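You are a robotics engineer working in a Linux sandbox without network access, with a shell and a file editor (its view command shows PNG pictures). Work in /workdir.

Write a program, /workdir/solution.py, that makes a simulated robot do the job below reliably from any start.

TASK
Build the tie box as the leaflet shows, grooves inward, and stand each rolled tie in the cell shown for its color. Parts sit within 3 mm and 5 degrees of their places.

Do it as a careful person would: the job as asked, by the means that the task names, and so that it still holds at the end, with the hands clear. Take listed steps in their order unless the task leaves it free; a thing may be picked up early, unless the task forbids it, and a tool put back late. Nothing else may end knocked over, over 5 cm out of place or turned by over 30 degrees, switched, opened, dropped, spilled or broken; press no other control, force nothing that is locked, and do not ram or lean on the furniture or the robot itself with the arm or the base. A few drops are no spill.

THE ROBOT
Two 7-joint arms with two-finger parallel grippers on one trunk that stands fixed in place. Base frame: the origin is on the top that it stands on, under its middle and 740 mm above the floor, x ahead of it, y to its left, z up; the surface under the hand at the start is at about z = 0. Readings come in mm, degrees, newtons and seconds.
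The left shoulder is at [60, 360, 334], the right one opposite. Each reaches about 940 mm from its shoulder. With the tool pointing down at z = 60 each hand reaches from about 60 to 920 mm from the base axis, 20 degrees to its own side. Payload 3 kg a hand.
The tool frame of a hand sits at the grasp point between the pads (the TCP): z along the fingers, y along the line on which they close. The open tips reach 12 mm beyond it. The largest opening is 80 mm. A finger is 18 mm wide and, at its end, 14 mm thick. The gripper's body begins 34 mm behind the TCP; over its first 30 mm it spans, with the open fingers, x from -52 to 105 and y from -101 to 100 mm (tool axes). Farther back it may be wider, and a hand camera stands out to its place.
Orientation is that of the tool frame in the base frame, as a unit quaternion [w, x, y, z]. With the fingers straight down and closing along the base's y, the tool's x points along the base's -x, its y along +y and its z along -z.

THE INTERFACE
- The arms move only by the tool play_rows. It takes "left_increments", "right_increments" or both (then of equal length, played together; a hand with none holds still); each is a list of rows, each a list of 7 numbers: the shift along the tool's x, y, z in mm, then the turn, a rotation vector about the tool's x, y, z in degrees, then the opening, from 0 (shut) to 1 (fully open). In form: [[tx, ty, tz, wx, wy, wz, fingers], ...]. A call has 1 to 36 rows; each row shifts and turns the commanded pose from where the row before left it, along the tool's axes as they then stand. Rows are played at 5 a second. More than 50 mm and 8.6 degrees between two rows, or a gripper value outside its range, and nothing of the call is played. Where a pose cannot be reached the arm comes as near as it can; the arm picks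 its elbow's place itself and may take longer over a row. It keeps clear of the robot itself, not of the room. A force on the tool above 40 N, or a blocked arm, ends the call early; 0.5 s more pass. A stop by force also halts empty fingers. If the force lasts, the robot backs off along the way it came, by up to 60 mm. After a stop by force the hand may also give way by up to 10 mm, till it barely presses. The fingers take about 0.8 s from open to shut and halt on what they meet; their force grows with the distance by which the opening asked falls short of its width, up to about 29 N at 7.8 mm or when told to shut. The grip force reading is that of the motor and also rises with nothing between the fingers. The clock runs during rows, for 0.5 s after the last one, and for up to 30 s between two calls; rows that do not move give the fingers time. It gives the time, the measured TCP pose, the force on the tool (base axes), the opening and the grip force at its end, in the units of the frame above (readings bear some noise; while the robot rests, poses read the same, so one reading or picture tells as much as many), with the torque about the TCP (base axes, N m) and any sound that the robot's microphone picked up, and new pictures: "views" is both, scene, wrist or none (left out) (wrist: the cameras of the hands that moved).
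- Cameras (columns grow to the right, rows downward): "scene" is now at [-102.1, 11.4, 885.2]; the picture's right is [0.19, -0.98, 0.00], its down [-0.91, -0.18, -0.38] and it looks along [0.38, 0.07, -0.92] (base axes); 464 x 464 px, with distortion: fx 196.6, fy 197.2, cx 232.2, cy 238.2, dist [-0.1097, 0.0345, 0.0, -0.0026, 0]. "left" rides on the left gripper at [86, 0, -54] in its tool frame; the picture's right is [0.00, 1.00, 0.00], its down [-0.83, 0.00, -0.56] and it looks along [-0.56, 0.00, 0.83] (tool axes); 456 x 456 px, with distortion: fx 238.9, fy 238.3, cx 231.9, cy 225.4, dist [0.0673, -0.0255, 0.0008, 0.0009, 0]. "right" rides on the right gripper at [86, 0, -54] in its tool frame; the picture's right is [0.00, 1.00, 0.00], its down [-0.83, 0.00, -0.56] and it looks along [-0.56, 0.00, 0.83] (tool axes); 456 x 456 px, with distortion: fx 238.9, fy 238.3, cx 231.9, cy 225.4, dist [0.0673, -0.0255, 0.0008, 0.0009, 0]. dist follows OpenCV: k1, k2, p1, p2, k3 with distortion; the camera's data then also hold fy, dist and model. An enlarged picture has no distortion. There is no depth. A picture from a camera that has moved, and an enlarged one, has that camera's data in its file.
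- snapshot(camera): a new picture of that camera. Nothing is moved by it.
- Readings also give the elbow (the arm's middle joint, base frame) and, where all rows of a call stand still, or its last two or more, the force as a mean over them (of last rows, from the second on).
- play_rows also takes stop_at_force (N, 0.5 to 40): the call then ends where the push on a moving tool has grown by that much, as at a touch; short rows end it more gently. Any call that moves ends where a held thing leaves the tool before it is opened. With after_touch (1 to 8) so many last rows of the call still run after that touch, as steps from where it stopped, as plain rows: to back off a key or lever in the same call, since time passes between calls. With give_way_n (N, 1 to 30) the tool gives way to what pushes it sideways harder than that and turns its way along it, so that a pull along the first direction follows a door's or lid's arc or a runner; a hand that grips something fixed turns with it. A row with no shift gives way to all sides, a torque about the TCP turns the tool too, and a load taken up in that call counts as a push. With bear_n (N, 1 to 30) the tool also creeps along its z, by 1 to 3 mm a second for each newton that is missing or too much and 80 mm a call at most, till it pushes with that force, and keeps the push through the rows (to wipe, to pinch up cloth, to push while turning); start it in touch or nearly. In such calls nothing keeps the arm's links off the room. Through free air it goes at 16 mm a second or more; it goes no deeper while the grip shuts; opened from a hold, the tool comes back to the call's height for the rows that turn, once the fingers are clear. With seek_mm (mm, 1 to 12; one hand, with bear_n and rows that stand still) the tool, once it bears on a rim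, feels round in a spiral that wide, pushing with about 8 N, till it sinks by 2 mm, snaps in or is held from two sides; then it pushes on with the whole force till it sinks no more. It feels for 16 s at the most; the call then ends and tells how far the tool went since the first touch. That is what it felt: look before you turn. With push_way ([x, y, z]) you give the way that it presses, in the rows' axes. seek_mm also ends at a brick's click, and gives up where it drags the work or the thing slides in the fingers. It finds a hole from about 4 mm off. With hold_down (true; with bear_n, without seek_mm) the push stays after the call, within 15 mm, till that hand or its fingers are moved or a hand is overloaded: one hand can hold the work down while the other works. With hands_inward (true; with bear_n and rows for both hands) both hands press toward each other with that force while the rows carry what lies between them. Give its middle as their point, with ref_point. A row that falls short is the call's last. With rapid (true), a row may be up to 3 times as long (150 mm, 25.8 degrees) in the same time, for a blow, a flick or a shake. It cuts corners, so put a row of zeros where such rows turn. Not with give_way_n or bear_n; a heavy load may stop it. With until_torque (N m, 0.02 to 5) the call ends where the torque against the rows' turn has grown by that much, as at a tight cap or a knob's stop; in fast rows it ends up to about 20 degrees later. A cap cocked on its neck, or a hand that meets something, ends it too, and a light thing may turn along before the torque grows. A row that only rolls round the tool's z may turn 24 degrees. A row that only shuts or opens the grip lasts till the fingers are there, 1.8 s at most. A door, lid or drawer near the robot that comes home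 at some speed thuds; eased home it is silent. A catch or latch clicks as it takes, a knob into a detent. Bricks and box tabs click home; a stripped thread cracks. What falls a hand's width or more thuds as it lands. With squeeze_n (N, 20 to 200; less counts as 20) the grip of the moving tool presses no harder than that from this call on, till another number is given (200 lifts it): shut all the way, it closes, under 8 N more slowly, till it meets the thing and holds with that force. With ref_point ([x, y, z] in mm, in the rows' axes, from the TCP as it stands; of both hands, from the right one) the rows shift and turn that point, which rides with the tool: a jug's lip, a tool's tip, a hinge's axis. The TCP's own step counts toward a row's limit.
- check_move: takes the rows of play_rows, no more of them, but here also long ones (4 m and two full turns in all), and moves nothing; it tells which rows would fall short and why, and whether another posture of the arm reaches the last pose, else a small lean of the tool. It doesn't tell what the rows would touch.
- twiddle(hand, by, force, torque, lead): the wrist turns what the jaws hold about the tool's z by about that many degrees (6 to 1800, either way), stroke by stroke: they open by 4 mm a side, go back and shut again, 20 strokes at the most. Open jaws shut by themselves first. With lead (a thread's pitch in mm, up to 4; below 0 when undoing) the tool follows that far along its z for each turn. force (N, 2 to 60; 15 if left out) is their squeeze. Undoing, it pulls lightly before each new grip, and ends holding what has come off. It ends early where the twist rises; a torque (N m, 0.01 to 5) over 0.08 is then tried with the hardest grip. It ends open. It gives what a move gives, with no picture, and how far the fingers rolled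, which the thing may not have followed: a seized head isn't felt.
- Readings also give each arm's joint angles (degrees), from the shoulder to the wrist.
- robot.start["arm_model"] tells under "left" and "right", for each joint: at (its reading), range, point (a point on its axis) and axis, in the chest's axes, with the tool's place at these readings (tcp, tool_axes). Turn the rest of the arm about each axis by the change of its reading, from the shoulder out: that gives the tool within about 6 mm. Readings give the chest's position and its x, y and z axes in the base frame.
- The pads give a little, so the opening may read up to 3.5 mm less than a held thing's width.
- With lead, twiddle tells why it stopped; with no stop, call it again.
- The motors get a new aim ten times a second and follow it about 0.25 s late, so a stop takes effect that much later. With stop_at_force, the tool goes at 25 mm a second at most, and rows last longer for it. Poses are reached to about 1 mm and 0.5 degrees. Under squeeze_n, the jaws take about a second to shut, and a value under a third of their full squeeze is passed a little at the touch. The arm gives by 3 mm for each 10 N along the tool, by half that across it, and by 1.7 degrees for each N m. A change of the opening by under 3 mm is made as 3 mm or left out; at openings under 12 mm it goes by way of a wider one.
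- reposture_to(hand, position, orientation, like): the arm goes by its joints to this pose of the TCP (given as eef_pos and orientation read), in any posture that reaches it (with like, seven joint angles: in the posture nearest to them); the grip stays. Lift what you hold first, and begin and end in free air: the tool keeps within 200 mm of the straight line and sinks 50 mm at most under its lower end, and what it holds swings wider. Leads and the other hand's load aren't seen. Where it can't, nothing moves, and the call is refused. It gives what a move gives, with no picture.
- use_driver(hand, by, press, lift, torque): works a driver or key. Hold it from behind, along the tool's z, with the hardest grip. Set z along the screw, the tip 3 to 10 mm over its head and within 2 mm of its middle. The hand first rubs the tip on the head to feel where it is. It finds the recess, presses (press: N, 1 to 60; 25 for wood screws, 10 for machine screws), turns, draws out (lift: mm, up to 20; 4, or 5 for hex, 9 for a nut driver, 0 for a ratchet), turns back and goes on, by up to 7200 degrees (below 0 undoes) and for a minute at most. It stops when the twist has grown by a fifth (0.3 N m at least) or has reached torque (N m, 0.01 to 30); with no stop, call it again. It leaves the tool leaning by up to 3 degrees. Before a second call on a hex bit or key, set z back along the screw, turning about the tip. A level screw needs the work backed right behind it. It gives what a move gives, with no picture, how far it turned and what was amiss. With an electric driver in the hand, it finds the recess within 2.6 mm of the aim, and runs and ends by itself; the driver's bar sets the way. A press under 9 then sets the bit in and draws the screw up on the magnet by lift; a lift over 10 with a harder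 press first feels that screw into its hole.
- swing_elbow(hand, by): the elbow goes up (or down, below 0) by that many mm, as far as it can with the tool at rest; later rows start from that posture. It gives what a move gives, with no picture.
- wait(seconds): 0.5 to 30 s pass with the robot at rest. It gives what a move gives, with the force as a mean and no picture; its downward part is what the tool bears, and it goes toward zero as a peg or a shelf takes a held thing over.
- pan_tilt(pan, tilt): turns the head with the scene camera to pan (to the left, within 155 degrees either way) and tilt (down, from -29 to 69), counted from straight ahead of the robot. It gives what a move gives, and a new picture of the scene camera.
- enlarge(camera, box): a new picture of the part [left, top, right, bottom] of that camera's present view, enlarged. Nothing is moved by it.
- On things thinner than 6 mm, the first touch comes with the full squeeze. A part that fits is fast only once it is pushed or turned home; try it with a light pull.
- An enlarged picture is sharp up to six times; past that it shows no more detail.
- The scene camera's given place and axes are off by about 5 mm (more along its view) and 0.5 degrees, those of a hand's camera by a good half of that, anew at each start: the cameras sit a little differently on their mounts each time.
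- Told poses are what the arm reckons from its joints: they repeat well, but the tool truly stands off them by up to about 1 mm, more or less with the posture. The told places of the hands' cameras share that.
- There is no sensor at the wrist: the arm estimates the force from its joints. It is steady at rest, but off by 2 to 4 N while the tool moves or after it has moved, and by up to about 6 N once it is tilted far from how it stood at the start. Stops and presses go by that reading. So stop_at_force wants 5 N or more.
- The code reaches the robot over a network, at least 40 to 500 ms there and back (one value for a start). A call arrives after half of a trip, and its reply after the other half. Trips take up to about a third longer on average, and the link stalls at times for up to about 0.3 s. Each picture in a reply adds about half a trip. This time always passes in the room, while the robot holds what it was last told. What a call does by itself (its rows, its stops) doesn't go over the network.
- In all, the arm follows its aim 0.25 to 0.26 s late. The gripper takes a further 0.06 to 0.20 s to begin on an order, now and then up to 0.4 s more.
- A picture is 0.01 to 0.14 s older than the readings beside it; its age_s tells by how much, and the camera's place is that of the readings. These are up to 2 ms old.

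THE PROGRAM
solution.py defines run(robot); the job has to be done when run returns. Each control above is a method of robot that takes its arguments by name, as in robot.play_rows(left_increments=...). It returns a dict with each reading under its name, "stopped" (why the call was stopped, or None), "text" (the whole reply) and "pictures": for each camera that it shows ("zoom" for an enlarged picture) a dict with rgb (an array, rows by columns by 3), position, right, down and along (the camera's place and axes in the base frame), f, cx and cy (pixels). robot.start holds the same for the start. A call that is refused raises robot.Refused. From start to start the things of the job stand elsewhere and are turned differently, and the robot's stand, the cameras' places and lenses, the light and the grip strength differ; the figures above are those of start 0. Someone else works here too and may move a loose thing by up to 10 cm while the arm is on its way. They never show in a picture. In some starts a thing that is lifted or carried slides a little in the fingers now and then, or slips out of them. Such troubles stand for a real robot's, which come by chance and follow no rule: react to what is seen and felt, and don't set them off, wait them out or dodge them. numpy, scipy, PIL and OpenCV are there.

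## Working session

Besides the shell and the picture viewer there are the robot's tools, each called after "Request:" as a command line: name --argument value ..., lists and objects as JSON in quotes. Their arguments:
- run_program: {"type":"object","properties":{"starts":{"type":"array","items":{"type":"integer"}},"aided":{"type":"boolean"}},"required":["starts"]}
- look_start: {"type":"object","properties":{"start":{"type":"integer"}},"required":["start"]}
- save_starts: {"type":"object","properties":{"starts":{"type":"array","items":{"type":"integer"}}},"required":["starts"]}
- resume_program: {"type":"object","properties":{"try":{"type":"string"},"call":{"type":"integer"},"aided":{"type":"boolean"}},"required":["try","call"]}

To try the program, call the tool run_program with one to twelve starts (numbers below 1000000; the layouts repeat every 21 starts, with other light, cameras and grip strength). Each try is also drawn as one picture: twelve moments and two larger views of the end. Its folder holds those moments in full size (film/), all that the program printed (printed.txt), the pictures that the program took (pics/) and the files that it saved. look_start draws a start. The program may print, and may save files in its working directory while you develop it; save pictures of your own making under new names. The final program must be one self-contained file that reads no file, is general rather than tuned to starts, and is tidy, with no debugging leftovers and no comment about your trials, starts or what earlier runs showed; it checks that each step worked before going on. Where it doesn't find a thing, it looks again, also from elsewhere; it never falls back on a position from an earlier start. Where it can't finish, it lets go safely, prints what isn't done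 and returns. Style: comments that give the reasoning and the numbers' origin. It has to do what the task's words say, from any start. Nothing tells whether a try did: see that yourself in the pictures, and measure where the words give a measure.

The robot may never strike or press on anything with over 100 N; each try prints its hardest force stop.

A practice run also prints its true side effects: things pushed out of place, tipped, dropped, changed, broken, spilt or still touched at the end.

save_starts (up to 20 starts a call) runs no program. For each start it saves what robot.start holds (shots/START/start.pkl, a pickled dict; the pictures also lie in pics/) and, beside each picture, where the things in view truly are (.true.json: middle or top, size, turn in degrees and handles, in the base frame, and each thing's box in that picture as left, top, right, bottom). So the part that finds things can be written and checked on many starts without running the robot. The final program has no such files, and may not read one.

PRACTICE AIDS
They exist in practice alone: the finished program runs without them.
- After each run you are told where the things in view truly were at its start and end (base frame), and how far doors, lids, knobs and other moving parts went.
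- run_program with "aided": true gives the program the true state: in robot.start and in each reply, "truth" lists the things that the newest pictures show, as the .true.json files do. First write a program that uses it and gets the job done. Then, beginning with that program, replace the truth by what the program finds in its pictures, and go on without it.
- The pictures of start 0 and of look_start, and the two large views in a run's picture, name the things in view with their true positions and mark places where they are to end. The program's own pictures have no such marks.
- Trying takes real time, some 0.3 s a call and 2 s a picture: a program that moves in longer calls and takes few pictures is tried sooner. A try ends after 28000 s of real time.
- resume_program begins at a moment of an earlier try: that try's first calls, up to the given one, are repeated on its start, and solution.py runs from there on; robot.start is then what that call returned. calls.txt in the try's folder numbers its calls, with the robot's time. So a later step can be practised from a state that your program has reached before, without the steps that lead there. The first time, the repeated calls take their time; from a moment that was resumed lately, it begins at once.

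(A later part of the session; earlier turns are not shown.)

```bash
cd /workdir && cat src/e_vision.py src/f_plan.py
```

```text
# ---------------------------------------------------------------------------------------------- finding things by colour

# Colours as measured against the table top, which takes out each camera's cast and exposure:
# log(red / green), log(blue / green), the tolerance of these two, and the range of log(brightness).
COLOURS = {
    'table': (0, 0, .09, -1, .7), 'red': (1.15, .2, .42, -2, .5), 'blue': (-.25, .75, .3, -2, .5),
    'yellow': (.33, -.95, .3, -1.2, .8), 'green': (-.6, -.3, .27, -2, .2), 'purple': (.52, .8, .27, -2, .5),
    'white': (.12, .1, .08, -.25, 1.2), 'felt': (.17, .02, .08, -.3, .6), 'post': (.38, -.36, .16, -1.3, .6),
    'dark wood': (.44, -.14, .17, -1.5, -.2), 'red wood': (.75, -.35, .24, -2.2, .1), 'pale wood': (.27, -.25, .13, -.9, .7),
    'teal': (-.7, .05, .3, -2, 0)}
CELL = 4    # of the grid on which things are searched; it covers the table
GRID = np.stack(np.meshgrid(np.arange(-140, 760, CELL), np.arange(-820, 900, CELL), indexing='ij'), -1).astype(float)


def tints(picture):
    """The picture in the terms of COLOURS."""
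    log = np.log(cv2.GaussianBlur(picture.rgb, (0, 0), 1) + 3)
    tint = np.dstack([log[..., 0] - log[..., 1], log[..., 2] - log[..., 1], log.mean(-1)])
    pale_green = norm(tint[..., :2] - (-.14, -.16)) < .13
    return tint - (np.median(tint[pale_green], 0) if pale_green.mean() > .02 else (-.12, -.17, np.median(tint[..., 2])))


def likeness(tint, colour):
    red, blue, tolerance, dark, bright = COLOURS[colour]
    lit = np.clip(np.minimum(tint[..., 2] - dark, bright - tint[..., 2]) / .15 + .5, 0, 1)
    return (np.clip(2.5 - 1.5 * norm(tint[..., :2] - (red, blue)) / tolerance, 0, 1) * lit).astype(np.float32)


def covered(picture, points, solids, grow):
    """Which points are hidden in the picture by the robot or by one of the solids."""
    rays = points - picture.eye
    hidden = np.zeros(len(points), bool)
    for solid in solids:
        hidden |= solid.hides(picture.eye, points, grow)
    for solid, margin in picture.screens:
        hidden |= solid.hides(picture.eye, points, margin)
    centres, lengths = picture.spheres[:, :3] - picture.eye, norm(rays)[:, None]
    along = np.clip(rays / lengths @ centres.T, 0, lengths)
    misses = norm(centres) ** 2 - 2 * along * (rays / lengths @ centres.T) + along ** 2
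    return hidden | (misses < picture.spheres[:, 3] ** 2).any(1)


class Evidence:
    """Where on the table some pictures show which colour, leaving out the robot and the things already explained."""

    def __init__(self, pictures):
        self.pictures, self.tints = pictures, [tints(picture) for picture in pictures]
        pixels = lattice(*[np.arange(1.5, len(pictures[0].rgb) + 8, 4)] * 2, [0])[:, 1::-1]
        self.grounds = [picture.on_level(pixels, 0) for picture in pictures]
        self.hidden = [covered(picture, ground, [], 0) for picture, ground in zip(pictures, self.grounds)]

    def explain(self, solids):
        for picture, ground, hidden in zip(self.pictures, self.grounds, self.hidden):
            for solid in solids:
                hidden |= solid.hides(picture.eye, ground, 4)

    def level(self, colour, z):
        """How much each cell of the grid, at height z, looks like the colour, and whether it is seen at all."""
        total = np.zeros(GRID.shape, np.float32)
        for picture, tint, hidden in zip(self.pictures, self.tints, self.hidden):
            side = round(len(hidden) ** .5)
            seen = cv2.resize(1 - hidden.reshape(side, side).astype(np.float32), None, fx=4, fy=4)[:len(tint), :len(tint)]
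            corner = np.r_[GRID[0, 0], z] - picture.eye
            rays = picture.pose[:3, :3].T @ np.c_[(0, CELL, 0), (CELL, 0, 0), corner]
            lens = np.array([[picture.f, 0, picture.centre[0]], [0, picture.f, picture.centre[1]], [0, 0, 1]])
            warped = cv2.warpPerspective(np.dstack([likeness(tint, colour) * seen, seen]), lens @ rays, GRID.shape[1::-1],
                                         flags=cv2.INTER_LINEAR | cv2.WARP_INVERSE_MAP)
            total += warped * ((GRID - GRID[0, 0]) @ picture.pose[:2, 2] + corner @ picture.pose[:3, 2] > 0)[..., None]
        return total[..., 0] / np.maximum(total[..., 1], 1), np.minimum(total[..., 1], 1)

    def best(self, shape, allowed=True, rest=np.eye(4), turns=None):
        """The score (1 at best) and the pose of the best match.  What is not seen counts a little for it."""
        layers = {}
        for colour, weight, points in shape.marks:
            for x, y, z in apply(rest, points):
                layers.setdefault((colour, round(z / 2) * 2), []).append((x, y, weight / len(points)))
        maps = {key: self.level(*key) for key in layers}
        maps = {key: like + .3 * (1 - seen) for key, (like, seen) in maps.items()}
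        half = int(max(norm(np.array(points)[:, :2]).max() for points in layers.values()) / CELL) + 1
        found = []
        for turn in turns or shape.turns:
            score = 0
            for key, points in layers.items():
                kernel = np.zeros((2 * half + 1,) * 2, np.float32)
                cells = np.round(np.array(points)[:, :2] @ rot(2, turn)[:2, :2].T / CELL).astype(int) + half
                np.add.at(kernel, tuple(cells.T), np.array(points)[:, 2])
                score = score + cv2.filter2D(maps[key], -1, kernel, borderType=cv2.BORDER_REPLICATE)
            score = np.where(allowed, cv2.GaussianBlur(score, (3, 3), 0), -1)
            at = np.unravel_index(score.argmax(), score.shape)
            found.append((float(score[at]), upright(*GRID[at], 0, turn) @ rest))
        return max(found, key=lambda match: match[0])


# ---------------------------------------------------------------------------------------------- measuring things by edges

def gradients(picture):
    """The colour gradients along the picture's columns and rows, and the least one that stands for an edge."""
    if picture.gradients is None:
        smooth = cv2.GaussianBlur(picture.rgb, (0, 0), .9)
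        du, dv = (cv2.Sobel(smooth, -1, *order, scale=1 / 8) for order in ((1, 0), (0, 1)))
        grain = np.percentile(np.hypot(norm(du), norm(dv)), 30)
        picture.gradients = du, dv, 1.5 * grain + .008 * smooth.mean(-1)
    return picture.gradients


def visible_edges(picture, shape, pose, solids, spacing):
    """Points about `spacing` pixels apart on those edges that the picture should show, and their directions."""
    edges, eye = shape.edges, apply(inv(pose), picture.eye)
    ends = picture.pixels(apply(pose, edges))
    counts = np.clip(norm(ends[:, 1] - ends[:, 0]) / spacing, 0, 200).round().astype(int)
    index = np.repeat(np.arange(len(edges)), counts)
    share = np.concatenate([(np.arange(count) + .5) / max(count, 1) for count in counts])
    ways = edges[index, 1] - edges[index, 0]
    points = edges[index, 0] + share[:, None] * ways
    placed = apply(pose, points)
    keep = picture.inside(picture.pixels(placed), 4) & ((placed - picture.eye) @ picture.pose[:3, 2] > 15)
    for solid in shape.blocks:
        keep &= ~solid.hides(eye, points, -.3)
    keep[keep] = ~covered(picture, placed[keep], solids, .7)
    return points[keep], ways[keep] / norm(ways[keep])[:, None]


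def normals_of(picture, pose, points, ways):
    pixels = picture.pixels(apply(pose, points))
    along = picture.pixels(apply(pose, points + ways)) - pixels
    return pixels, along[:, ::-1] * (-1, 1) / (norm(along)[:, None] + 1e-9)


def search(picture, shape, pose, ranges, solids):
    """Tries a grid of shifts and turns within `ranges`, then finer ones, for the pose whose edges lie best on
    the picture's.  Returns the length of edge that agrees, in pixels, and that pose."""
    du, dv, floor = gradients(picture)
    uu, vv, uv = (du * du).sum(-1), (dv * dv).sum(-1), (du * dv).sum(-1)
    # Edges as vectors of twice their angle, so that they can be blurred; strong ones count no more than clear ones.
    field = np.dstack([uu - vv, 2 * uv]) / (uu + vv + (2.5 * floor) ** 2)[..., None]
    pixel = norm(apply(pose, (0, 0, shape.height / 2)) - picture.eye) / picture.f
    levers = np.r_[1, 1, 1, np.radians([max(shape.size, shape.height) * .7] * 2 + [shape.size * .7])]
    spans = np.array(ranges) * levers
    while True:
        step = max(spans.max() / (5 if (spans > 0).sum() < 4 else 3), .8 * pixel)
        points, ways = visible_edges(picture, shape, pose, solids, max(5, step / pixel))
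        if len(points) < 6:
            return 0, pose
        moves = np.array(list(itertools.product(*[np.linspace(-s, s, 2 * int(np.ceil(s / step)) + 1) for s in spans]))) / levers
        turns = pose[:3, :3] @ Rotation.from_rotvec(moves[:, 3:], degrees=True).as_matrix()
        pixels = picture.pixels(points @ np.swapaxes(turns, 1, 2) + apply(pose, moves[:, None, :3]))
        x, y = normals_of(picture, pose, points, ways)[1].T
        blurred = cv2.GaussianBlur(field, (0, 0), max(.6 * step / pixel, .6))
        scores = (picture.sample(blurred, pixels) * np.c_[x * x - y * y, 2 * x * y]).sum((1, 2))
        pose = pose @ motion(moves[scores.argmax()])
        if step <= 1.5 * pixel:
            return 5 * scores.max(), pose
        spans = np.minimum(spans, 1.5 * step)


def match_edges(picture, shape, pose, solids, reach):
    """For points on the model's edges, the nearest edge in the picture within `reach` pixels across them.

    Returns the points that have one, the normals, the edges' places along these, and how many points were tried.
    """
    points, ways = visible_edges(picture, shape, pose, solids, 4)
    if not len(points):
        return points, np.zeros((0, 2)), np.zeros(0), 0
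    pixels, normals = normals_of(picture, pose, points, ways)
    du, dv, floor = gradients(picture)
    steps = np.arange(-reach - .5, reach + .6, .5)
    probes = pixels[:, None, None] + normals[:, None, None] * steps[:, None, None] + (normals[:, ::-1] * (-1, 1))[:, None, None] * [[-1.5], [0], [1.5]]
    across = norm((picture.sample(du, probes) * normals[:, 0, None, None, None] + picture.sample(dv, probes) * normals[:, 1, None, None, None]).mean(2))
    across /= picture.sample(floor, pixels)[:, None]
    before, here, after = across[:, :-2], across[:, 1:-1], across[:, 2:]
    merit = np.where((here > before) & (here >= after) & (here > 1.3), np.sqrt(here) * np.exp(-(steps[1:-1] / reach) ** 2), 0)
    rows, best = np.arange(len(points)), merit.argmax(1)
    before, here, after = before[rows, best], here[rows, best], after[rows, best]
    offsets = steps[1:-1][best] + .25 * (before - after) / np.minimum(before - 2 * here + after, -1e-6)
    found = merit.max(1) > 0
    return points[found], normals[found], ((pixels * normals).sum(1) + offsets)[found], len(points)


def misfit(picture, pose, matches):
    points, normals, places, _ = matches
    return (picture.pixels(apply(pose, points)) * normals).sum(1) - places


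def fit(pictures, shape, pose, spread, solids, prior=None):
    """Refines a nearly right pose.  `spread` tells how far it may be off `prior` along and about its own axes.

    Returns the pose, the share of its visible edges that lie on edges of the pictures, and their length in pixels.
    """
    prior, spread = pose if prior is None else prior, np.maximum(spread, 1e-3)
    for reach in 4, 3, 2:
        matches = [match_edges(picture, shape, pose, solids, reach) for picture in pictures]
        for _ in range(3):
            errors = np.array([np.concatenate([misfit(picture, pose @ motion(v), m) for picture, m in zip(pictures, matches)])
                               for v in np.vstack([np.zeros(6), .01 * np.eye(6)])])
            J, weights = (errors[1:] - errors[0]) / .01, 1 / (1 + (errors[0] / (.25 * reach)) ** 2)
            pose = pose @ motion(np.linalg.solve(J * weights @ J.T + np.diag(spread ** -2.),
                                                 difference(pose, prior) / spread ** 2 - J * weights @ errors[0]))
    agreeing = (np.abs(errors[0]) < 1.2).sum()
    return pose, agreeing / max(sum(m[3] for m in matches), 1), 4 * agreeing


def find_roll(picture, pose, reach, solids):
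    """Finds the middle of a tie's top, round which the lines of its spiral run, within `reach` mm of the pose.

    Returns the pose and how well the edges there run round it: 0.55 to 0.8 on a tie, under 0.25 elsewhere.
    """
    step, radius = .5, 22
    span = np.arange(-reach - radius, reach + radius + .1, step)
    points = apply(pose, lattice(span, span, [75]))
    pixels = picture.pixels(points)
    top = np.log(picture.sample(picture.rgb.max(-1), pixels) + 3).reshape(len(span), -1)
    slope = np.stack(np.gradient(cv2.GaussianBlur(top, (0, 0), 1.2)), -1) @ (1, 1j)
    seen = (picture.inside(pixels) & ~covered(picture, points, solids, 1)).reshape(top.shape)
    around = lattice(*[np.arange(-radius, radius + .1, step)] * 2, [0]) @ (1, 1j, 0)
    band = (np.abs(around) > 6) & (np.abs(around) < radius)
    kernel = (band * np.exp(-2j * np.angle(around))).reshape(round(len(around) ** .5), -1) / band.sum()
    scores = fftconvolve(seen * slope ** 2 / (np.abs(slope) ** 2 + .02 ** 2), kernel, 'valid').real
    best = np.array(np.unravel_index(scores.argmax(), scores.shape))
    return pose @ frame((*(best * step - reach), 0)), scores.max()


def calibrate(camera, pictures, base, solids, camera_spread, base_spread):
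    """Finds how the camera truly sits, from pictures of the base, and corrects the base's pose with it."""
    matches = []
    for picture in pictures:
        pose = search(picture, BASE, base.pose, (16, 16, 0, 0, 0, 3), solids)[1]
        pose = search(picture, BASE, pose, (8, 8, 10, 0, 0, 1), solids)[1]
        pose, share, length = fit([picture], BASE, pose, (9, 9, 6, 1, 1, 3), solids)
        if share < .75 or length < 100:
            raise Trouble(f'the {camera.name} camera does not see the base clearly')
        matches.append(match_edges(picture, BASE, pose, solids, 2))
    # Besides, each view may be off a little by itself, as the arm's told poses are.
    spread = np.r_[camera_spread, base_spread, np.tile([.3] * 3 + [.06] * 3, len(pictures))]

    def errors(scaled):
        v = (scaled * spread).reshape(-1, 6)
        for picture, own in zip(pictures, v[2:]):
            picture.pose = picture.told @ motion(v[0] + own)
        pixels = np.concatenate([misfit(picture, base.pose @ motion(v[1]), m) for picture, m in zip(pictures, matches)])
        return np.r_[np.arcsinh(3 * pixels) / 3, scaled]

    result = least_squares(errors, np.zeros(len(spread)))
    v = (result.x * spread).reshape(-1, 6)
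    if np.abs(v[2:, :3]).max() > 1.5:
        raise Trouble(f'the views of the {camera.name} camera do not agree')
    camera.correction, base.pose = motion(v[0]), base.pose @ motion(v[1])
    for picture in pictures:
        picture.pose = picture.told @ camera.correction
    return result, v


# ---------------------------------------------------------------------------------------------- planning

def turned(T, angles):
    return [T @ upright(0, 0, 0, angle) for angle in angles]


def same_poses(shape, pose):
    """The poses in which the part looks and serves the same as in this one."""
    if shape.round:
        return turned(pose, range(0, 360, 15))
    return turned(pose, (0, 180) if shape.half[1] < 3 else (0,))    # dividers have no inner side


def grips(shape):
    """Ways to hold a part, best first: (cost, pose of the tool in the part's frame).

    The hand may lean about the line on which it closes, so the pads still lie flat; that lets it reach beside
    the mast and close to its own shoulder.  At a positive lean the camera's side is the higher one.
    """
    found = []
    for lean in 0, 10, 20, 30, 40, 50, -10, -18:
        cost = abs(lean) * (.8 if lean > 0 else 1.5) + max(lean - 30, 0)
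        height = shape.height - 9 + 6 * np.sin(np.radians(abs(lean)))
        if shape.round:
            places = [(0, 0, 0)]
        elif shape is POST:
            places = [(0, 0, yaw) for yaw in range(0, 360, 90)]
        else:
            # A board's end is measured best straight below the camera, and has to be in its view.
            below = (rot(1, lean) @ CAMERA)[0]
            ends = np.arange(86, 30, -14)
            places = [(.4 * abs(end - below) + .5 * max(abs(shape.half[0] - end) - 20, 0), side * (end - shape.half[0]), 90 - 90 * side)
                      for end in np.r_[ends, ends[0] + 14] for side in (1, -1)
                      if (end * np.cos(np.radians(lean)) < CAMERA[0] + 1 if lean >= 0 else end < 80)]
        found += [(cost + more, frame((x, 0, height), rot(2, yaw) @ FINGERS_DOWN @ rot(1, lean))) for more, x, yaw in places]
    return sorted(found, key=lambda grip: grip[0])


def load_spheres(shape, pose):
    """Spheres that hold a part at that pose."""
    radius = max(13, shape.half[1] * 1.25)
    xs = np.linspace(-1, 1, int(shape.half[0] / 10) + 1) * (shape.half[0] - 8) if shape.long else [0]
    centres = apply(pose, lattice(xs, [0], np.linspace(radius - 4, shape.height + 4 - radius, 3)))
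    return np.c_[centres, np.full(len(centres), radius)]


class Move:
    """A plan to carry a part: the hand, its grip, the poses from and to, and the ways down to both."""

    def __init__(self, cost=np.inf, hand=None, grip=None, source=None, target=None, pick=None, place=None):
        self.cost, self.hand, self.grip, self.source, self.target = cost, hand, grip, source, target
        self.pick, self.place = pick, place


class Table:
    """What stands where, and how the arms can get at it."""

    def __init__(self, hands):
        self.hands = hands
        self.things = []
        self.room = []         # the walls
        self.kept_free = []    # where nothing may be put down

    def other(self, hand):
        return self.hands[1 - self.hands.index(hand)]

    def solids(self, *but):
        return [solid for thing in self.things if thing not in but for solid in thing.solids]

    def space(self, hand, width, but=(), load=None, other=None):
        """The space for one arm while the other stands at rest, or as the spheres `other` tell."""
        idle = self.other(hand)
        top = block((-300, 1000), (-1000, 1000), (-50, 0))
        return Space(hand.arm, self.solids(*but) + [top], MAST + idle.arm.preserve() + self.room,
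                     idle.spheres(idle.rest) if other is None else other, width, load)

    def plan(self, thing, targets, but=()):
        """The best move of the thing to each of the targets, as if the things `but` were not there."""
        shape, moves = thing.shape, [Move() for _ in targets]
        lift = shape.height + 14 if shape.long else 55    # a board has to clear the tops of the others
        for hand in self.hands:
            taking = self.space(hand, shape.thickness + open_by(shape), [thing, *but])
            leaving = self.space(hand, shape.thickness + LET_GO, [thing, *but])

            def best_way(space, pose, grip, lift):
                ways = []
                for same in same_poses(shape, pose):
                    ways.append((*space.way_down(same @ grip, lift), same))
                return min(ways, key=lambda way: way[0])

            for cost, grip in grips(shape):
                if cost + 5 >= max(move.cost for move in moves):
                    break
                pick = best_way(taking, thing.pose, grip, lift)
                for i, target in enumerate(targets):
                    if cost + pick[0] + 5 < moves[i].cost:
                        place = best_way(leaving, target, grip, 92 if shape.round else 72 if shape.long else 55)
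                        if cost + pick[0] + place[0] < moves[i].cost:
                            moves[i] = Move(cost + pick[0] + place[0], hand, grip, pick[3], place[3], pick[1:3], place[1:3])
        return moves

    def approach(self, grasps, width, but, lift=55):
        """The easiest of the tool poses `grasps`, given as (cost, pose): the hand (or None), the pose and the way down."""
        best = np.inf, None, None, (None, None)
        for hand in self.hands:
            space = self.space(hand, width, but)
            for cost, grasp in grasps:
                if cost + 5 < best[0]:
                    more, *way = space.way_down(grasp, lift)
                    best = min(best, (cost + more, hand, grasp, way), key=lambda option: option[0])
        return best[1:]

    def free_spots(self, shape, count):
        """Places on the table with room round them, within easy reach of both arms if that can be."""
        points = lattice(range(200, 600, 20), range(-560, 561, 20), [15])
        room = np.min([solid.distance(points) for solid in self.solids() + self.room + self.kept_free], 0) - shape.size
        shoulders = np.array([norm(points[:, :2] - hand.arm.shoulder[:2]) for hand in self.hands])
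        merit = np.minimum(room, 70) - .1 * np.abs(shoulders - 470).min(0) - .03 * shoulders.max(0)
        merit[(room < 15) | (norm(points[:, :2]) < 230) | (shoulders.min(0) < 270)] = -np.inf
        spots = []
        while len(spots) < count and np.isfinite(merit.max()):
            spots.append(points[merit.argmax(), :2])
            merit[norm(points[:, :2] - spots[-1]) < 70] = -np.inf
        return spots


def open_by(shape):
    """How much wider than a part the jaws open to take it: the boards stand too close for more."""
    return 7 if shape.long else 14


LET_GO = 6    # how much wider than a part they open to leave it

# The leaflet's steps 2 to 6: the places in the base's frame, all with the grooves inward.
STEPS = [
    ('corner post', [upright(x * PEG[0], y * PEG[1], FLOOR, yaw) for x, y, yaw in ((-1, -1, 0), (1, -1, 90), (1, 1, 180), (-1, 1, 270))]),
    ('long wall', [upright(0, -PEG[1], FLOOR, 0), upright(0, PEG[1], FLOOR, 180)]),
    ('short wall', [upright(PEG[0], 0, FLOOR, 90), upright(-PEG[0], 0, FLOOR, 270)]),
    ('long divider', [upright(0, 0, FLOOR)]),
    ('cross divider', [upright(x * PITCH / 2, 0, FLOOR, 90) for x in (-1, 1)])]
# Steps 7 and 8: the back row of cells, then the front row.
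CELLS = [upright(x * PITCH, y * PITCH / 2, FLOOR) for y in (1, -1) for x in (-1, 0, 1)]
```

```bash
cd /workdir && cat src/g_look.py
```

```text
# ---------------------------------------------------------------------------------------------- looking about

LOOSE = {**{colour + ' tie': (shape, 1) for colour, shape in TIES.items()}, 'corner post': (POST, 4)}
# Where the scene camera cannot see: before the shoulders, round the mast and beside the arms' feet.
BLIND_SPOTS = [(190, -440), (100, 0), (200, 420), (0, -100), (0, 100), (60, -240), (60, 240), (200, -600), (480, -300), (400, 60)]


class Lookout(Table):
    """Moves the arms about and keeps the poses of all things up to date."""

    def __init__(self, robot):
        super().__init__([Hand(robot, name) for name in ('left', 'right')])
        self.robot, self.scene = robot, Camera(robot, 'scene')
        self.base = self.rack = self.leaflet = None
        self.on_table = True
        self.doubts = []    # spots where something may stand that was not seen well

    def named(self, name):
        return [thing for thing in self.things if thing.name == name]

    def hiders(self, *but):
        return self.solids(*but) + [solid.moved(hand.pose @ hand.in_hand) for hand in self.hands
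                                    if hand.held and hand.held not in but for solid in hand.held.shape.hull]

    def mask(self, picture, hand=None, tool=None):
        """Notes in the picture what parts of the robot may be in view."""
        picture.screens = [(solid, 6) for solid in MAST + self.hands[0].arm.foot() + self.hands[1].arm.foot()]
        picture.spheres = np.vstack([h.spheres(h.q)[:14 if h is hand else None] for h in self.hands]) + (0, 0, 0, 8)
        if hand:
            picture.screens += [(solid.moved(tool), 1.5) for solid in hand_blocks(hand.width)]
        return picture

    def shoot(self, hand=None, points=None):
        """A picture of the points by the hand's camera, or by the scene camera."""
        picture = (hand or self.scene).shoot(points)
        return self.mask(picture, hand, hand and hand.pose)

    def share_seen(self, picture, points, *but):
        ahead = (points - picture.eye) @ picture.pose[:3, 2] > 15
        return np.mean(ahead & picture.inside(picture.pixels(points)) & ~covered(picture, points, self.hiders(*but), 0))

    def travel(self, hand, q):
        """Brings the arm to the posture q, after the other one has got out of the way."""
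        for mover, goal in (self.other(hand), self.other(hand).rest), (hand, q):
            if mover.posture is not goal:
                idle = self.other(mover)
                load = mover.held and load_spheres(mover.held.shape, mover.in_hand)
                for posture in self.space(mover, mover.width, (), load, idle.spheres(idle.q)).route(mover.q, goal):
                    mover.reposture(posture)
                mover.posture = goal
                mover.settle()

    def viewpoints(self, hand, points, distance, but=()):
        """Postures from which the hand's camera sees the points, as (cost, posture, tool pose), best first."""
        space, found = self.space(hand, hand.width), []
        view = copy.copy(hand.camera.view)
        # The fingers leave the view free from -9 to 51 degrees off the tool's z.
        centre = CAMERA + distance * rot(1, -21)[:, 2]
        for yaw, lean, roll in itertools.product(range(0, 360, 30), (21, 0, 45), (0, -25, 25)):
            R = rot(2, yaw) @ FINGERS_DOWN @ rot(1, lean) @ rot(0, roll)
            T = frame(points.mean(0) - R @ centre, R)
            if (lean == 21 or not roll) and space.hand_gap(T) > 35 and space.tool_spheres(T, False)[0][:, 2].min() > 125:
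                view.pose = T @ hand.mount
                cost = 150 * (1 - self.share_seen(self.mask(view, hand, T), points, *but)) + .8 * np.hypot(lean - 21, roll)
                found += [(cost + more, q, T) for more, q in space.best_postures(T, 1, hand.q)]
        return sorted(found, key=lambda option: option[0])

    def go_and_see(self, points, distance, but=(), rank=0):
        """Brings the hand that sees the points best to its viewpoint, or to a later choice, and returns that hand."""
        options = [(cost + 25 * (self.other(hand).posture is not self.other(hand).rest), hand, q)
                   for hand in self.hands for cost, q, _ in self.viewpoints(hand, points, distance, but)[:12]]
        if not options:
            raise Trouble('no camera gets a view')
        _, hand, q = sorted(options, key=lambda option: option[0])[3 * rank % len(options)]
        self.travel(hand, q)
        return hand

    def locate(self, picture, thing, reach, turns=(0,), turn=4):
        """Measures a loose part that stands within `reach` mm of its pose, and within `turn` degrees of one of `turns`.

        False if the picture does not show it there.
        """
        shape, solids = thing.shape, self.hiders(thing)
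        if shape.round:
            pose, score = find_roll(picture, thing.pose, reach, solids)
            found = score > .4 and norm(pose[:3, 3] - thing.pose[:3, 3]) < reach
        else:
            tries = sorted((search(picture, shape, pose, (reach, reach, 0, 0, 0, turn), solids) for pose in turned(thing.pose, turns)),
                           key=lambda result: -result[0])
            # The height is known, but left as free as the camera's own is unsure.
            pose, score, length = max((fit([picture], shape, pose, (5, 5, .5, 0, 0, turn), solids) for _, pose in tries[:4]),
                                      key=lambda result: result[1] * result[2])
            pose[2, 3], found = thing.pose[2, 3], score > .6 and length > 100
        log('  locate', thing.name, '%.2f' % score, found, pose[:2, 3], difference(thing.pose, pose)[[0, 1, 5]])  #D
        if found:
            thing.pose = pose
        return found

    def look_closely(self, hand, thing, reach):
        """Measures a loose part in an enlargement, however it is turned."""
        picture = self.shoot(hand, thing.corners(reach + 6))
        return self.locate(picture, thing, reach, range(0, 360, 30), 15)

    def loose(self):
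        """The ties and posts that stand on the table."""
        return [thing for thing in self.things if thing.name in LOOSE and thing.seat is None]

    def take_stock(self, hand, pictures):
        """Checks the ties and posts that these pictures show, forgets those that are gone and finds missing ones."""
        evidence = Evidence(pictures)
        for thing in self.loose():
            top = apply(thing.pose, core(thing.shape.half[0], [thing.shape.height + .5]))
            picture = max(pictures, key=lambda picture: self.share_seen(picture, top, thing))
            blur = norm(top[0] - picture.eye) / picture.f    # mm per pixel
            if self.share_seen(picture, top, thing) < 1 or blur > (1 if hand else 2.5):
                continue
            if hand:
                there = self.locate(picture, thing, 6)
            else:
                there = evidence.best(thing.shape, norm(GRID - thing.pose[:2, 3]) < 7)[0] > .6
            if not there and not self.look_closely(hand, thing, 16):
                self.things.remove(thing)
                self.doubts.append(thing.pose[:2, 3])
        evidence.explain(self.hiders())
        for name in self.missing():
            shape, allowed = LOOSE[name][0], self.on_table
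            for _ in range(7):
                room = np.min([solid.distance(np.dstack([GRID, np.full(GRID.shape[:2], 10)])) for solid in self.solids()], 0)
                score, pose = evidence.best(shape, allowed & (room > shape.half[0] - 6))
                if score < .56 or name not in self.missing():
                    break
                thing = Thing(name, shape, pose)
                if self.look_closely(hand, thing, 16 if shape.round else 10):
                    self.things.append(thing)
                    evidence.explain(thing.solids)
                else:
                    self.doubts.append(pose[:2, 3])
                    allowed = allowed & (norm(GRID - pose[:2, 3]) > 30)

    def missing(self):
        held = [hand.held.name for hand in self.hands if hand.held]
        return [name for name, (_, count) in LOOSE.items() if len(self.named(name)) + held.count(name) < count]

    def park(self):
        """Brings both arms to where they hide the least from the scene camera."""
        self.travel(self.hands[0], self.hands[1].rest)

    def overview(self):
        """Three enlargements of the scene camera that together show the table."""
        self.park()
        return [self.shoot(None, lattice((-60, 600), (y - 270, y + 270), (0, 75))) for y in (-380, 70, 500)]

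    def search_table(self):
        """Looks for missing ties and posts: from above, then with the hands' cameras, from two sides if need be."""
        for rank in range(2):
            if self.missing():
                self.take_stock(None, self.overview())
            for spot in self.doubts[-4:] + BLIND_SPOTS:
                if self.missing():
                    hand = self.go_and_see(ring(circle(35, 8) + spot, [30]), 270, rank=rank)
                    self.take_stock(hand, [self.shoot(hand)])
        self.doubts = []
        if self.missing():
            raise Trouble('cannot find: ' + ', '.join(self.missing()))

    def survey(self):
        """Finds the table's edges and everything on it, and calibrates the cameras."""
        for hand in self.hands:    # up and back, away from whatever may stand on the table
            x, y, z = hand.pose[:3, 3]
            hand.move(raised(hand.pose, 40), frame((min(x, x / 2 + 280), y, max(z, 390)), hand.pose[:3, :3]), step=45)
        self.park()
        evidence = Evidence([self.shoot()])
        green = cv2.blur(evidence.level('table', 0)[0], (9, 9)) > .8
        xs, ys = GRID[green.sum(1) > 25, 0, 0], GRID[0, green.sum(0) > 25, 1]
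        self.on_table = ((GRID > (xs[0], ys[0])) & (GRID < (xs[-1], ys[-1]))).all(-1)
        # The table stands against the back wall and 200 mm from the wall on the right.
        self.room = [block((xs[-1], 2000), (-2000, 2000), (-100, 1500)), block((-900, 2000), (-2000, ys[0] - 170), (-100, 1500))]
        score, pose = evidence.best(CAN, self.on_table)
        if score > .55:
            self.things.append(Thing('spray can', CAN, pose))

        tiles = self.overview()
        evidence = Evidence(tiles)
        for name, shape in ('leaflet', LEAFLET), ('base', BASE), ('rack', RACK):
            score, pose = evidence.best(shape, self.on_table)
            self.things.append(Thing(name, shape, pose))
            evidence.explain([solid.moved(pose) for solid in shape.blocks])
        self.leaflet, self.base, self.rack = self.things[-3:]
        self.things += [Thing(name, BOARDS[name], self.rack.pose @ T) for name, T in RACKED]

        for hand in self.hands:
            pictures, taken = [], []
            options = self.viewpoints(hand, apply(self.base.pose, ring(rectangle(104, 68), [FLOOR])), 250, [self.base])
            for _ in range(4):    # good views, as unlike each other as can be
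                _, q, T = min(options, key=lambda o: o[0] + .2 * np.abs(o[1] - hand.q).max()
                              - 1.5 * min([60] + [norm(difference(t, o[2])[3:]) for t in taken]))
                self.travel(hand, q)
                taken.append(T)
                pictures.append(self.shoot(hand, self.base.corners(25)))
            calibrate(hand.camera, pictures, self.base, self.solids(self.base), [3] * 3 + [.4] * 3, (15, 15, .3, .03, .03, 3))
        # Brass reflects less blue than the wood does on the far side.
        blues = [np.mean([picture.sample(tints(picture), picture.pixels(apply(pose, PLATE)))[:, 1] for picture in pictures])
                 for pose in turned(self.base.pose, (0, 180))]
        self.base.pose = turned(self.base.pose, (0, 180))[np.argmin(blues)]
        calibrate(self.scene, tiles[1:2], self.base, self.solids(self.base), [6] * 3 + [.6] * 3, [.01] * 6)

        hand = self.go_and_see(self.rack.corners(), 330, self.racked() + [self.rack])
        self.find_rack(self.shoot(hand, self.rack.corners(30)), 26, 6)
        self.search_table()

    def racked(self):
        return [thing for thing in self.things if thing.name in BOARDS and thing.seat is None
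                and self.rack.solids[0].distance(thing.pose[:3, 3]) < 0]

    def find_rack(self, picture, reach, turn):
        boards = self.racked()
        shape, solids = together(boards, self.rack.pose), self.hiders(*boards)
        pose = search(picture, shape, self.rack.pose, (reach, reach, 0, 0, 0, turn), solids)[1]
        pose, share, _ = fit([picture], shape, pose, (5, 5, 0, 0, 0, 2), solids)
        log('rack', share, difference(self.rack.pose, pose))  #D
        shift = pose @ inv(self.rack.pose)
        for thing in boards + [self.rack]:
            thing.pose = shift @ thing.pose

    def read_leaflet(self):
        """The colours that the leaflet's view from above shows in the cells."""
        spots = np.array([PLAN_SCALE * ring(circle(16, 12) + cell[:2, 3], [0]) for cell in CELLS])
        known = np.array([COLOURS[colour][:2] for colour in TIES])
        known -= known.mean(0)
        for attempt in range(4):
            plan = self.leaflet.pose @ PLAN
            hand = self.go_and_see(apply(plan, spots.mean(1)), 260, [self.leaflet], attempt - 1) if attempt else self.park()
            picture = self.shoot(hand, apply(plan, lattice((-130, 130), (-70, 70), [0])))
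            solids = self.hiders(self.leaflet)
            pose = search(picture, LEAFLET, self.leaflet.pose, (20, 20, 0, 0, 0, 4), solids)[1]
            pose, share, _ = fit([picture], LEAFLET, pose, (8, 8, 6, 1, 1, 3), solids)
            seen = np.median(picture.sample(tints(picture), picture.pixels(apply(pose @ PLAN, spots)))[..., :2], 1)
            seen -= seen.mean(0)    # print is paler than silk, so only the pattern of the colours is compared
            order = linear_sum_assignment(-seen @ known.T)[1]
            log('leaflet', share, (seen * known[order]).sum() / norm(seen.ravel()) / norm(known.ravel()), order, difference(self.leaflet.pose, pose))  #D
            if share > .6 and (seen * known[order]).sum() > .9 * norm(seen.ravel()) * norm(known.ravel()):
                return [list(TIES)[i] for i in order]
        raise Trouble('cannot read the leaflet')
```

```bash
cd /workdir && sed -n 1,270p src/h_build.py
```

```text
# ---------------------------------------------------------------------------------------------- building

def level(T, z=0):
    return upright(T[0, 3], T[1, 3], z, yaw_of(T))


def rim_of(shape):
    """How far above its place a part's foot meets what it goes into: peg, posts or walls."""
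    return 14 if shape is POST else 60 if shape.half[1] == 4.5 else 50


def ends_of(shape):
    return lattice((-shape.half[0], shape.half[0]), [0], [0])


# Offsets to try where a part meets a rim: it has 0.5 mm of play to each side.
SIDEWAYS = 0, 0, .5, -.5, 0, .9, -.9, .3, -.3, 1.3, -1.3, .6, -.6, 1.8, -1.8
AROUND = [(0, 0), *circle(.6, 4), *circle(1, 8), *circle(.5, 8)[1::2]]
WORTH_ADJUSTING = .65    # of the task's tolerance; the rest is about what the measuring may be off by


class Builder(Lookout):
    def seated(self):
        return [thing for thing in self.things if thing.seat is not None]

    def put_base(self, pose):
        self.base.pose = pose
        for thing in self.seated():
            thing.pose = pose @ thing.seat

    def find_box(self, hand, picture, reach=0):
        """Measures the base with all that is built on it as one piece; tells whether that worked."""
        parts = [self.base] + [thing for thing in self.seated() if not thing.shape.round]
        shape, solids, pose = together(parts, self.base.pose), self.hiders(*parts), self.base.pose
        if reach:
            pose = search(picture, shape, level(pose), (reach, reach, 0, 0, 0, reach / 3), solids)[1]
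        # Height and tilt are left as free as the arm's told pose is unsure.
        pose, share, length = fit([picture], shape, pose, (3, 3, .4, .08, .08, .3), solids, level(pose))
        log('  box %.2f %d' % (share, length), difference(self.base.pose, pose), 'z %.2f tilt %.2f' % (pose[2, 3], tilt_of(pose)))  #D
        if share > .5:
            self.put_base(pose)
        return share > .5

    def find_load(self, hand, picture, reach=0):
        """Measures how the held part lies between the pads; tells whether that worked.

        It turns there under a light touch but hardly slides, and seen from above the two look much alike.
        So a slide, of up to `reach` mm, is believed only where it explains the picture clearly better.
        """
        thing = hand.held
        thing.pose, solids = hand.pose @ hand.gripped, self.hiders(thing)
        shape, start = together([thing], hand.pose), hand.pose @ hand.in_hand @ inv(hand.gripped)
        pose, share, length = fit([picture], shape, start, (.15, .3, .15, .1, 3, .1), solids, hand.pose)
        slid = False
        if reach:
            for guess in start, *(search(picture, shape, start, (r, 0, r, 0, r, 0), solids)[1] for r in (reach / 2, reach)):
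                prior = hand.pose @ motion(difference(hand.pose, guess) * (1, 0, 1, 0, 1, 0))
                other = fit([picture], shape, guess, (3, .3, 3, .1, 3, .1), solids, prior)
                if other[2] > (1 if slid else 1.1) * length:
                    (pose, share, length), slid = other, True
        log('  load %.2f %d' % (share, length), difference(hand.pose, pose), 'SLID' * slid)  #D
        if share > .5:
            hand.in_hand = inv(hand.pose) @ pose @ hand.gripped
            if slid:
                hand.gripped = self.between_pads(hand.in_hand)
        return share > .5

    @staticmethod
    def between_pads(T):
        """The nearest pose to T, in the tool frame, in which a part lies flat and midway between the pads."""
        across = T[:3, :3] @ T[1, :3].round()
        return frame(T[:3, 3] * (1, 0, 1), Rotation.from_rotvec(np.cross(across, (0, 1, 0))).as_matrix() @ T[:3, :3])

    def find_seat(self, thing, picture):
        """Measures how a part sits in the box; tells whether that worked."""
        solids = self.hiders(thing)
        if thing.shape.round:
            pose, score = find_roll(picture, thing.pose, 10, solids)
            found = score > .4
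        else:
            # Height and lean hardly show from above, so they are held at those of a part that is home.
            pose, score, length = fit([picture], thing.shape, thing.pose, (1, 1, .05, .1, .05, 2), solids,
                                      self.base.pose @ level(thing.seat, FLOOR))
            found = score > .6 and length > 100
        if found:
            thing.pose, thing.seat = pose, inv(self.base.pose) @ pose
        log('  seat', thing.name, '%.2f' % score, found, difference(thing.place, thing.seat))  #D
        return found

    def inspect(self):
        """Measures each part of the box from above, and from other sides those that are not seen well."""
        unseen = self.seated()
        for rank in range(4):
            hand = self.go_and_see(apply(self.base.pose, ring(PEGS, (FLOOR, 72))), 270, [self.base] + self.seated(), rank)
            picture = self.shoot(hand, apply(self.base.pose, ring(rectangle(140, 105), (0, 72))))
            if self.find_box(hand, picture, 6) or self.find_box(hand, picture, 20):
                unseen = [thing for thing in self.seated() if not self.find_seat(thing, picture) and thing in unseen]
                self.put_base(level(self.base.pose))
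                if not unseen:
                    return
            else:
                self.search_box()
        raise Trouble('cannot see in the box: ' + ', '.join(thing.name for thing in unseen))

    def search_box(self):
        """Finds the box again after it has been moved."""
        parts = [self.base] + self.seated()
        evidence = Evidence(self.overview())
        turns = np.arange(-40, 41, 4) + yaw_of(self.base.pose)
        near = norm(GRID - self.base.pose[:2, 3]) < 130
        self.put_base(evidence.best(together(parts, self.base.pose), near, turns=list(turns))[1])

    def fitted(self, shape, place):
        """Where a part fits best, given how the parts that it goes into really stand."""
        if shape is POST:    # outward within its play, which leaves the walls more room
            return place @ frame((-.25, -.25, 0))
        if shape.round:
            return place
        ends = apply(place, ends_of(shape) + (0, 0, 50))
        for end in ends:
            holder = min(self.seated(), key=lambda thing: thing.shape.hull[0].moved(thing.place).distance(end))
            end[:] = apply(holder.seat @ inv(holder.place), end)
        return upright(*ends.mean(0)[:2], FLOOR, np.degrees(np.arctan2(*(ends[1] - ends[0])[1::-1])))

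    def take(self, thing, move):
        """Picks a part up as planned; False if things turn out to stand so that the plan no longer holds."""
        hand, shape = move.hand, thing.shape
        hand.grip(shape.thickness + open_by(shape))
        self.travel(hand, move.pick[0])
        picture = self.shoot(hand)
        self.take_stock(hand, [picture])
        if thing not in self.things:
            return False
        if thing in self.racked():
            self.find_rack(picture, 4, 1)
        if not self.locate(self.shoot(hand, thing.corners(25)), thing, 5, turn=1 if shape.long else 4):
            if not shape.long:
                self.things.remove(thing)
            raise Trouble(f'the {thing.name} is not where it was')
        source = min(same_poses(shape, thing.pose), key=lambda pose: norm(difference(move.source, pose)[3:]))
        grasp, off = source @ move.grip, difference(move.source, source)
        above = frame((move.pick[1] - move.source @ move.grip)[:3, 3]) @ grasp
        way = np.array([grasp + share * (above - grasp) for share in (0, .2, .4, .7, 1)])
        if norm(off[:3]) > 15 or norm(off[3:]) > 8 or self.space(hand, hand.width, [thing]).hand_gap(way).min() < -1:
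            return False
        self.close_on(hand, above, grasp, shape.thickness)
        self.things.remove(thing)
        hand.held = thing
        hand.in_hand = hand.gripped = self.between_pads(inv(hand.pose) @ source)
        hand.move(above)
        return True

    @staticmethod
    def close_on(hand, above, grasp, thickness):
        """Comes down from `above` and grips something of that thickness."""
        opening = hand.opening
        hand.move(above)
        hand.trim(.5)
        if hand.move(grasp, stop_at_force=8):
            hand.grip(0)
            log('gripped', hand.width, difference(grasp, hand.pose), hand.force)  #D
            if abs(hand.width - thickness + 1) < 3:
                return
            hand.grip(opening)
        hand.move(above)
        raise Trouble('the fingers did not get hold')

    def let_go(self, hand, pose, lift):
        """Leaves the held part at that pose and withdraws by the shift `lift`."""
        thing, hand.held = hand.held, None
        thing.pose = pose
        self.things.append(thing)
        hand.grip(thing.shape.thickness + LET_GO)
        hand.move(frame(lift) @ hand.aim)

    def watch(self, hand, reach=0):
        """Measures the held part and the box in one picture, so that errors of the arm and camera cancel."""
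        if hand.width < hand.held.shape.thickness - 4:
            raise Trouble(f'the {hand.held.name} has slipped out')
        picture = self.shoot(hand)
        # A tie has no sharp outline, and with 7 mm of room to each side its pose at the grip is good enough.
        if not (hand.held.shape.round or self.find_load(hand, picture, reach) or self.find_load(hand, picture, 12)):
            raise Trouble(f'lost sight of the {hand.held.name}')
        if not (self.find_box(hand, picture, reach) or self.find_box(hand, picture, 12)):
            raise Trouble('lost sight of the box')

    def offset(self, hand, seat, point):
        """How far a point of the held part is from where it would be at `seat`, in the part's axes."""
        return apply(inv(self.base.pose @ seat) @ hand.pose @ hand.in_hand, point) - point

    def carry(self, hand, *seats, **options):
        """Moves the held part through these poses in the base's frame."""
        return hand.move(*[self.base.pose @ seat @ inv(hand.in_hand) for seat in seats], **options)

    def hover(self, hand, path, point, tolerances):
        """Brings a point of the held part just above the rim; path(h) is the part's pose with that point h above it.

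        The joints stick and slip, which scatters each approach by about 0.3 mm.  So it is repeated till one is good,
        always from above, since the joints then do not jump as they go on downward.
        """
        for _ in range(12):
            self.carry(hand, *map(path, (9, 6, 4, 2.5)))
            if (np.abs(self.offset(hand, path(2.5), point)) < tolerances).all():
                self.watch(hand)
                if (np.abs(self.offset(hand, path(2.5), point)) < tolerances).all():
                    return
            log('  hover', self.offset(hand, path(2.5), point))  #D
            hand.trim(.5)

    def enter(self, hand, path, point, tolerances, nudges):
        """Pecks till a point of the held part has gone past the rim; path(h) is its pose with that point h above it."""
        for nudge in nudges:
            def nudged(height):
                return path(height) @ frame((*nudge, 0))

            self.hover(hand, nudged, point, tolerances)
            before = self.offset(hand, path(0), point)
            self.carry(hand, nudged(-4.5), stop_at_force=8)
            self.watch(hand)
            after = self.offset(hand, path(0), point)
            log('PECK', hand.held.name, np.array(point), nudge, before, after, 'IN' if after[2] < -2.3 else 'BLOCKED', hand.force)  #D
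            if after[2] < -2.3:
                return
            self.carry(hand, nudged(6))
            self.watch(hand, 4)
        raise Trouble(f'the {hand.held.name} does not go in')

    def enter_board(self, hand, rim):
        """Sets a board into its grooves one end at a time, since each has only 0.5 mm of play to either side.

        The far end, which the camera cannot see, goes in first and short of its groove's bottom.  It is then pushed
        against that bottom, whose post or wall yields a little, and that leaves the near end room to swing down.
        """
        half = hand.held.shape.half
        way = -np.sign(hand.in_hand[0, 0])
        far = way * np.array([half[0], 0, 0])

        def sloping(along, far_height, near_height):
            slope = way * np.degrees(np.arcsin((near_height - far_height) / 2 / half[0]))
            return rim @ frame(far + (way * along, 0, far_height), rot(1, slope)) @ frame(-far)

        nudges = [(0, side) for side in SIDEWAYS]
        self.enter(hand, lambda height: sloping(-half[1] / 2.8, height, height + 11), far, (.7, .25, 1), nudges)
        self.enter(hand, lambda height: sloping(.8, -5.5, height), -far, (.5, .25, 1), nudges)

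    def lower(self, hand, seat):
        """Pushes the held part home.  Where it catches, it is lifted a little and set aside by a part of its play."""
        below_pads = apply(inv(hand.in_hand), (0, 0, 0)) * (1, 0, 0)
        for nudge in AROUND:
            height = self.offset(hand, seat, below_pads)[2]
            slowly = [z for z in (5, 3.5, 2, .5, -1, -2) if z < height]    # for a soft landing
            self.carry(hand, *[raised(seat @ frame((*nudge, 0)), z) for z in (height + 2 * any(nudge), *slowly)], stop_at_force=8)
            height = self.offset(hand, seat, below_pads)[2]
            log('LOWER', nudge, '%.1f' % height, hand.force, bool(hand.stopped))  #D
            self.watch(hand)
            log('  ends', self.offset(hand, seat, ends_of(hand.held.shape)).ravel())  #D
            if self.offset(hand, seat, below_pads)[2] < (10 if hand.held.shape.round else 1.8):
                return
        raise Trouble(f'the {hand.held.name} does not go home')

    def insert(self, hand, move, place):
        thing, shape = hand.held, hand.held.shape
        self.travel(hand, move.place[0])
        self.watch(hand, 6)
        place = min(same_poses(shape, place), key=lambda pose: norm(difference(move.target, self.base.pose @ pose)[3:]))
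        seat = self.fitted(shape, place)
        rim = raised(seat, rim_of(shape))
        if thing.name in BOARDS:
```

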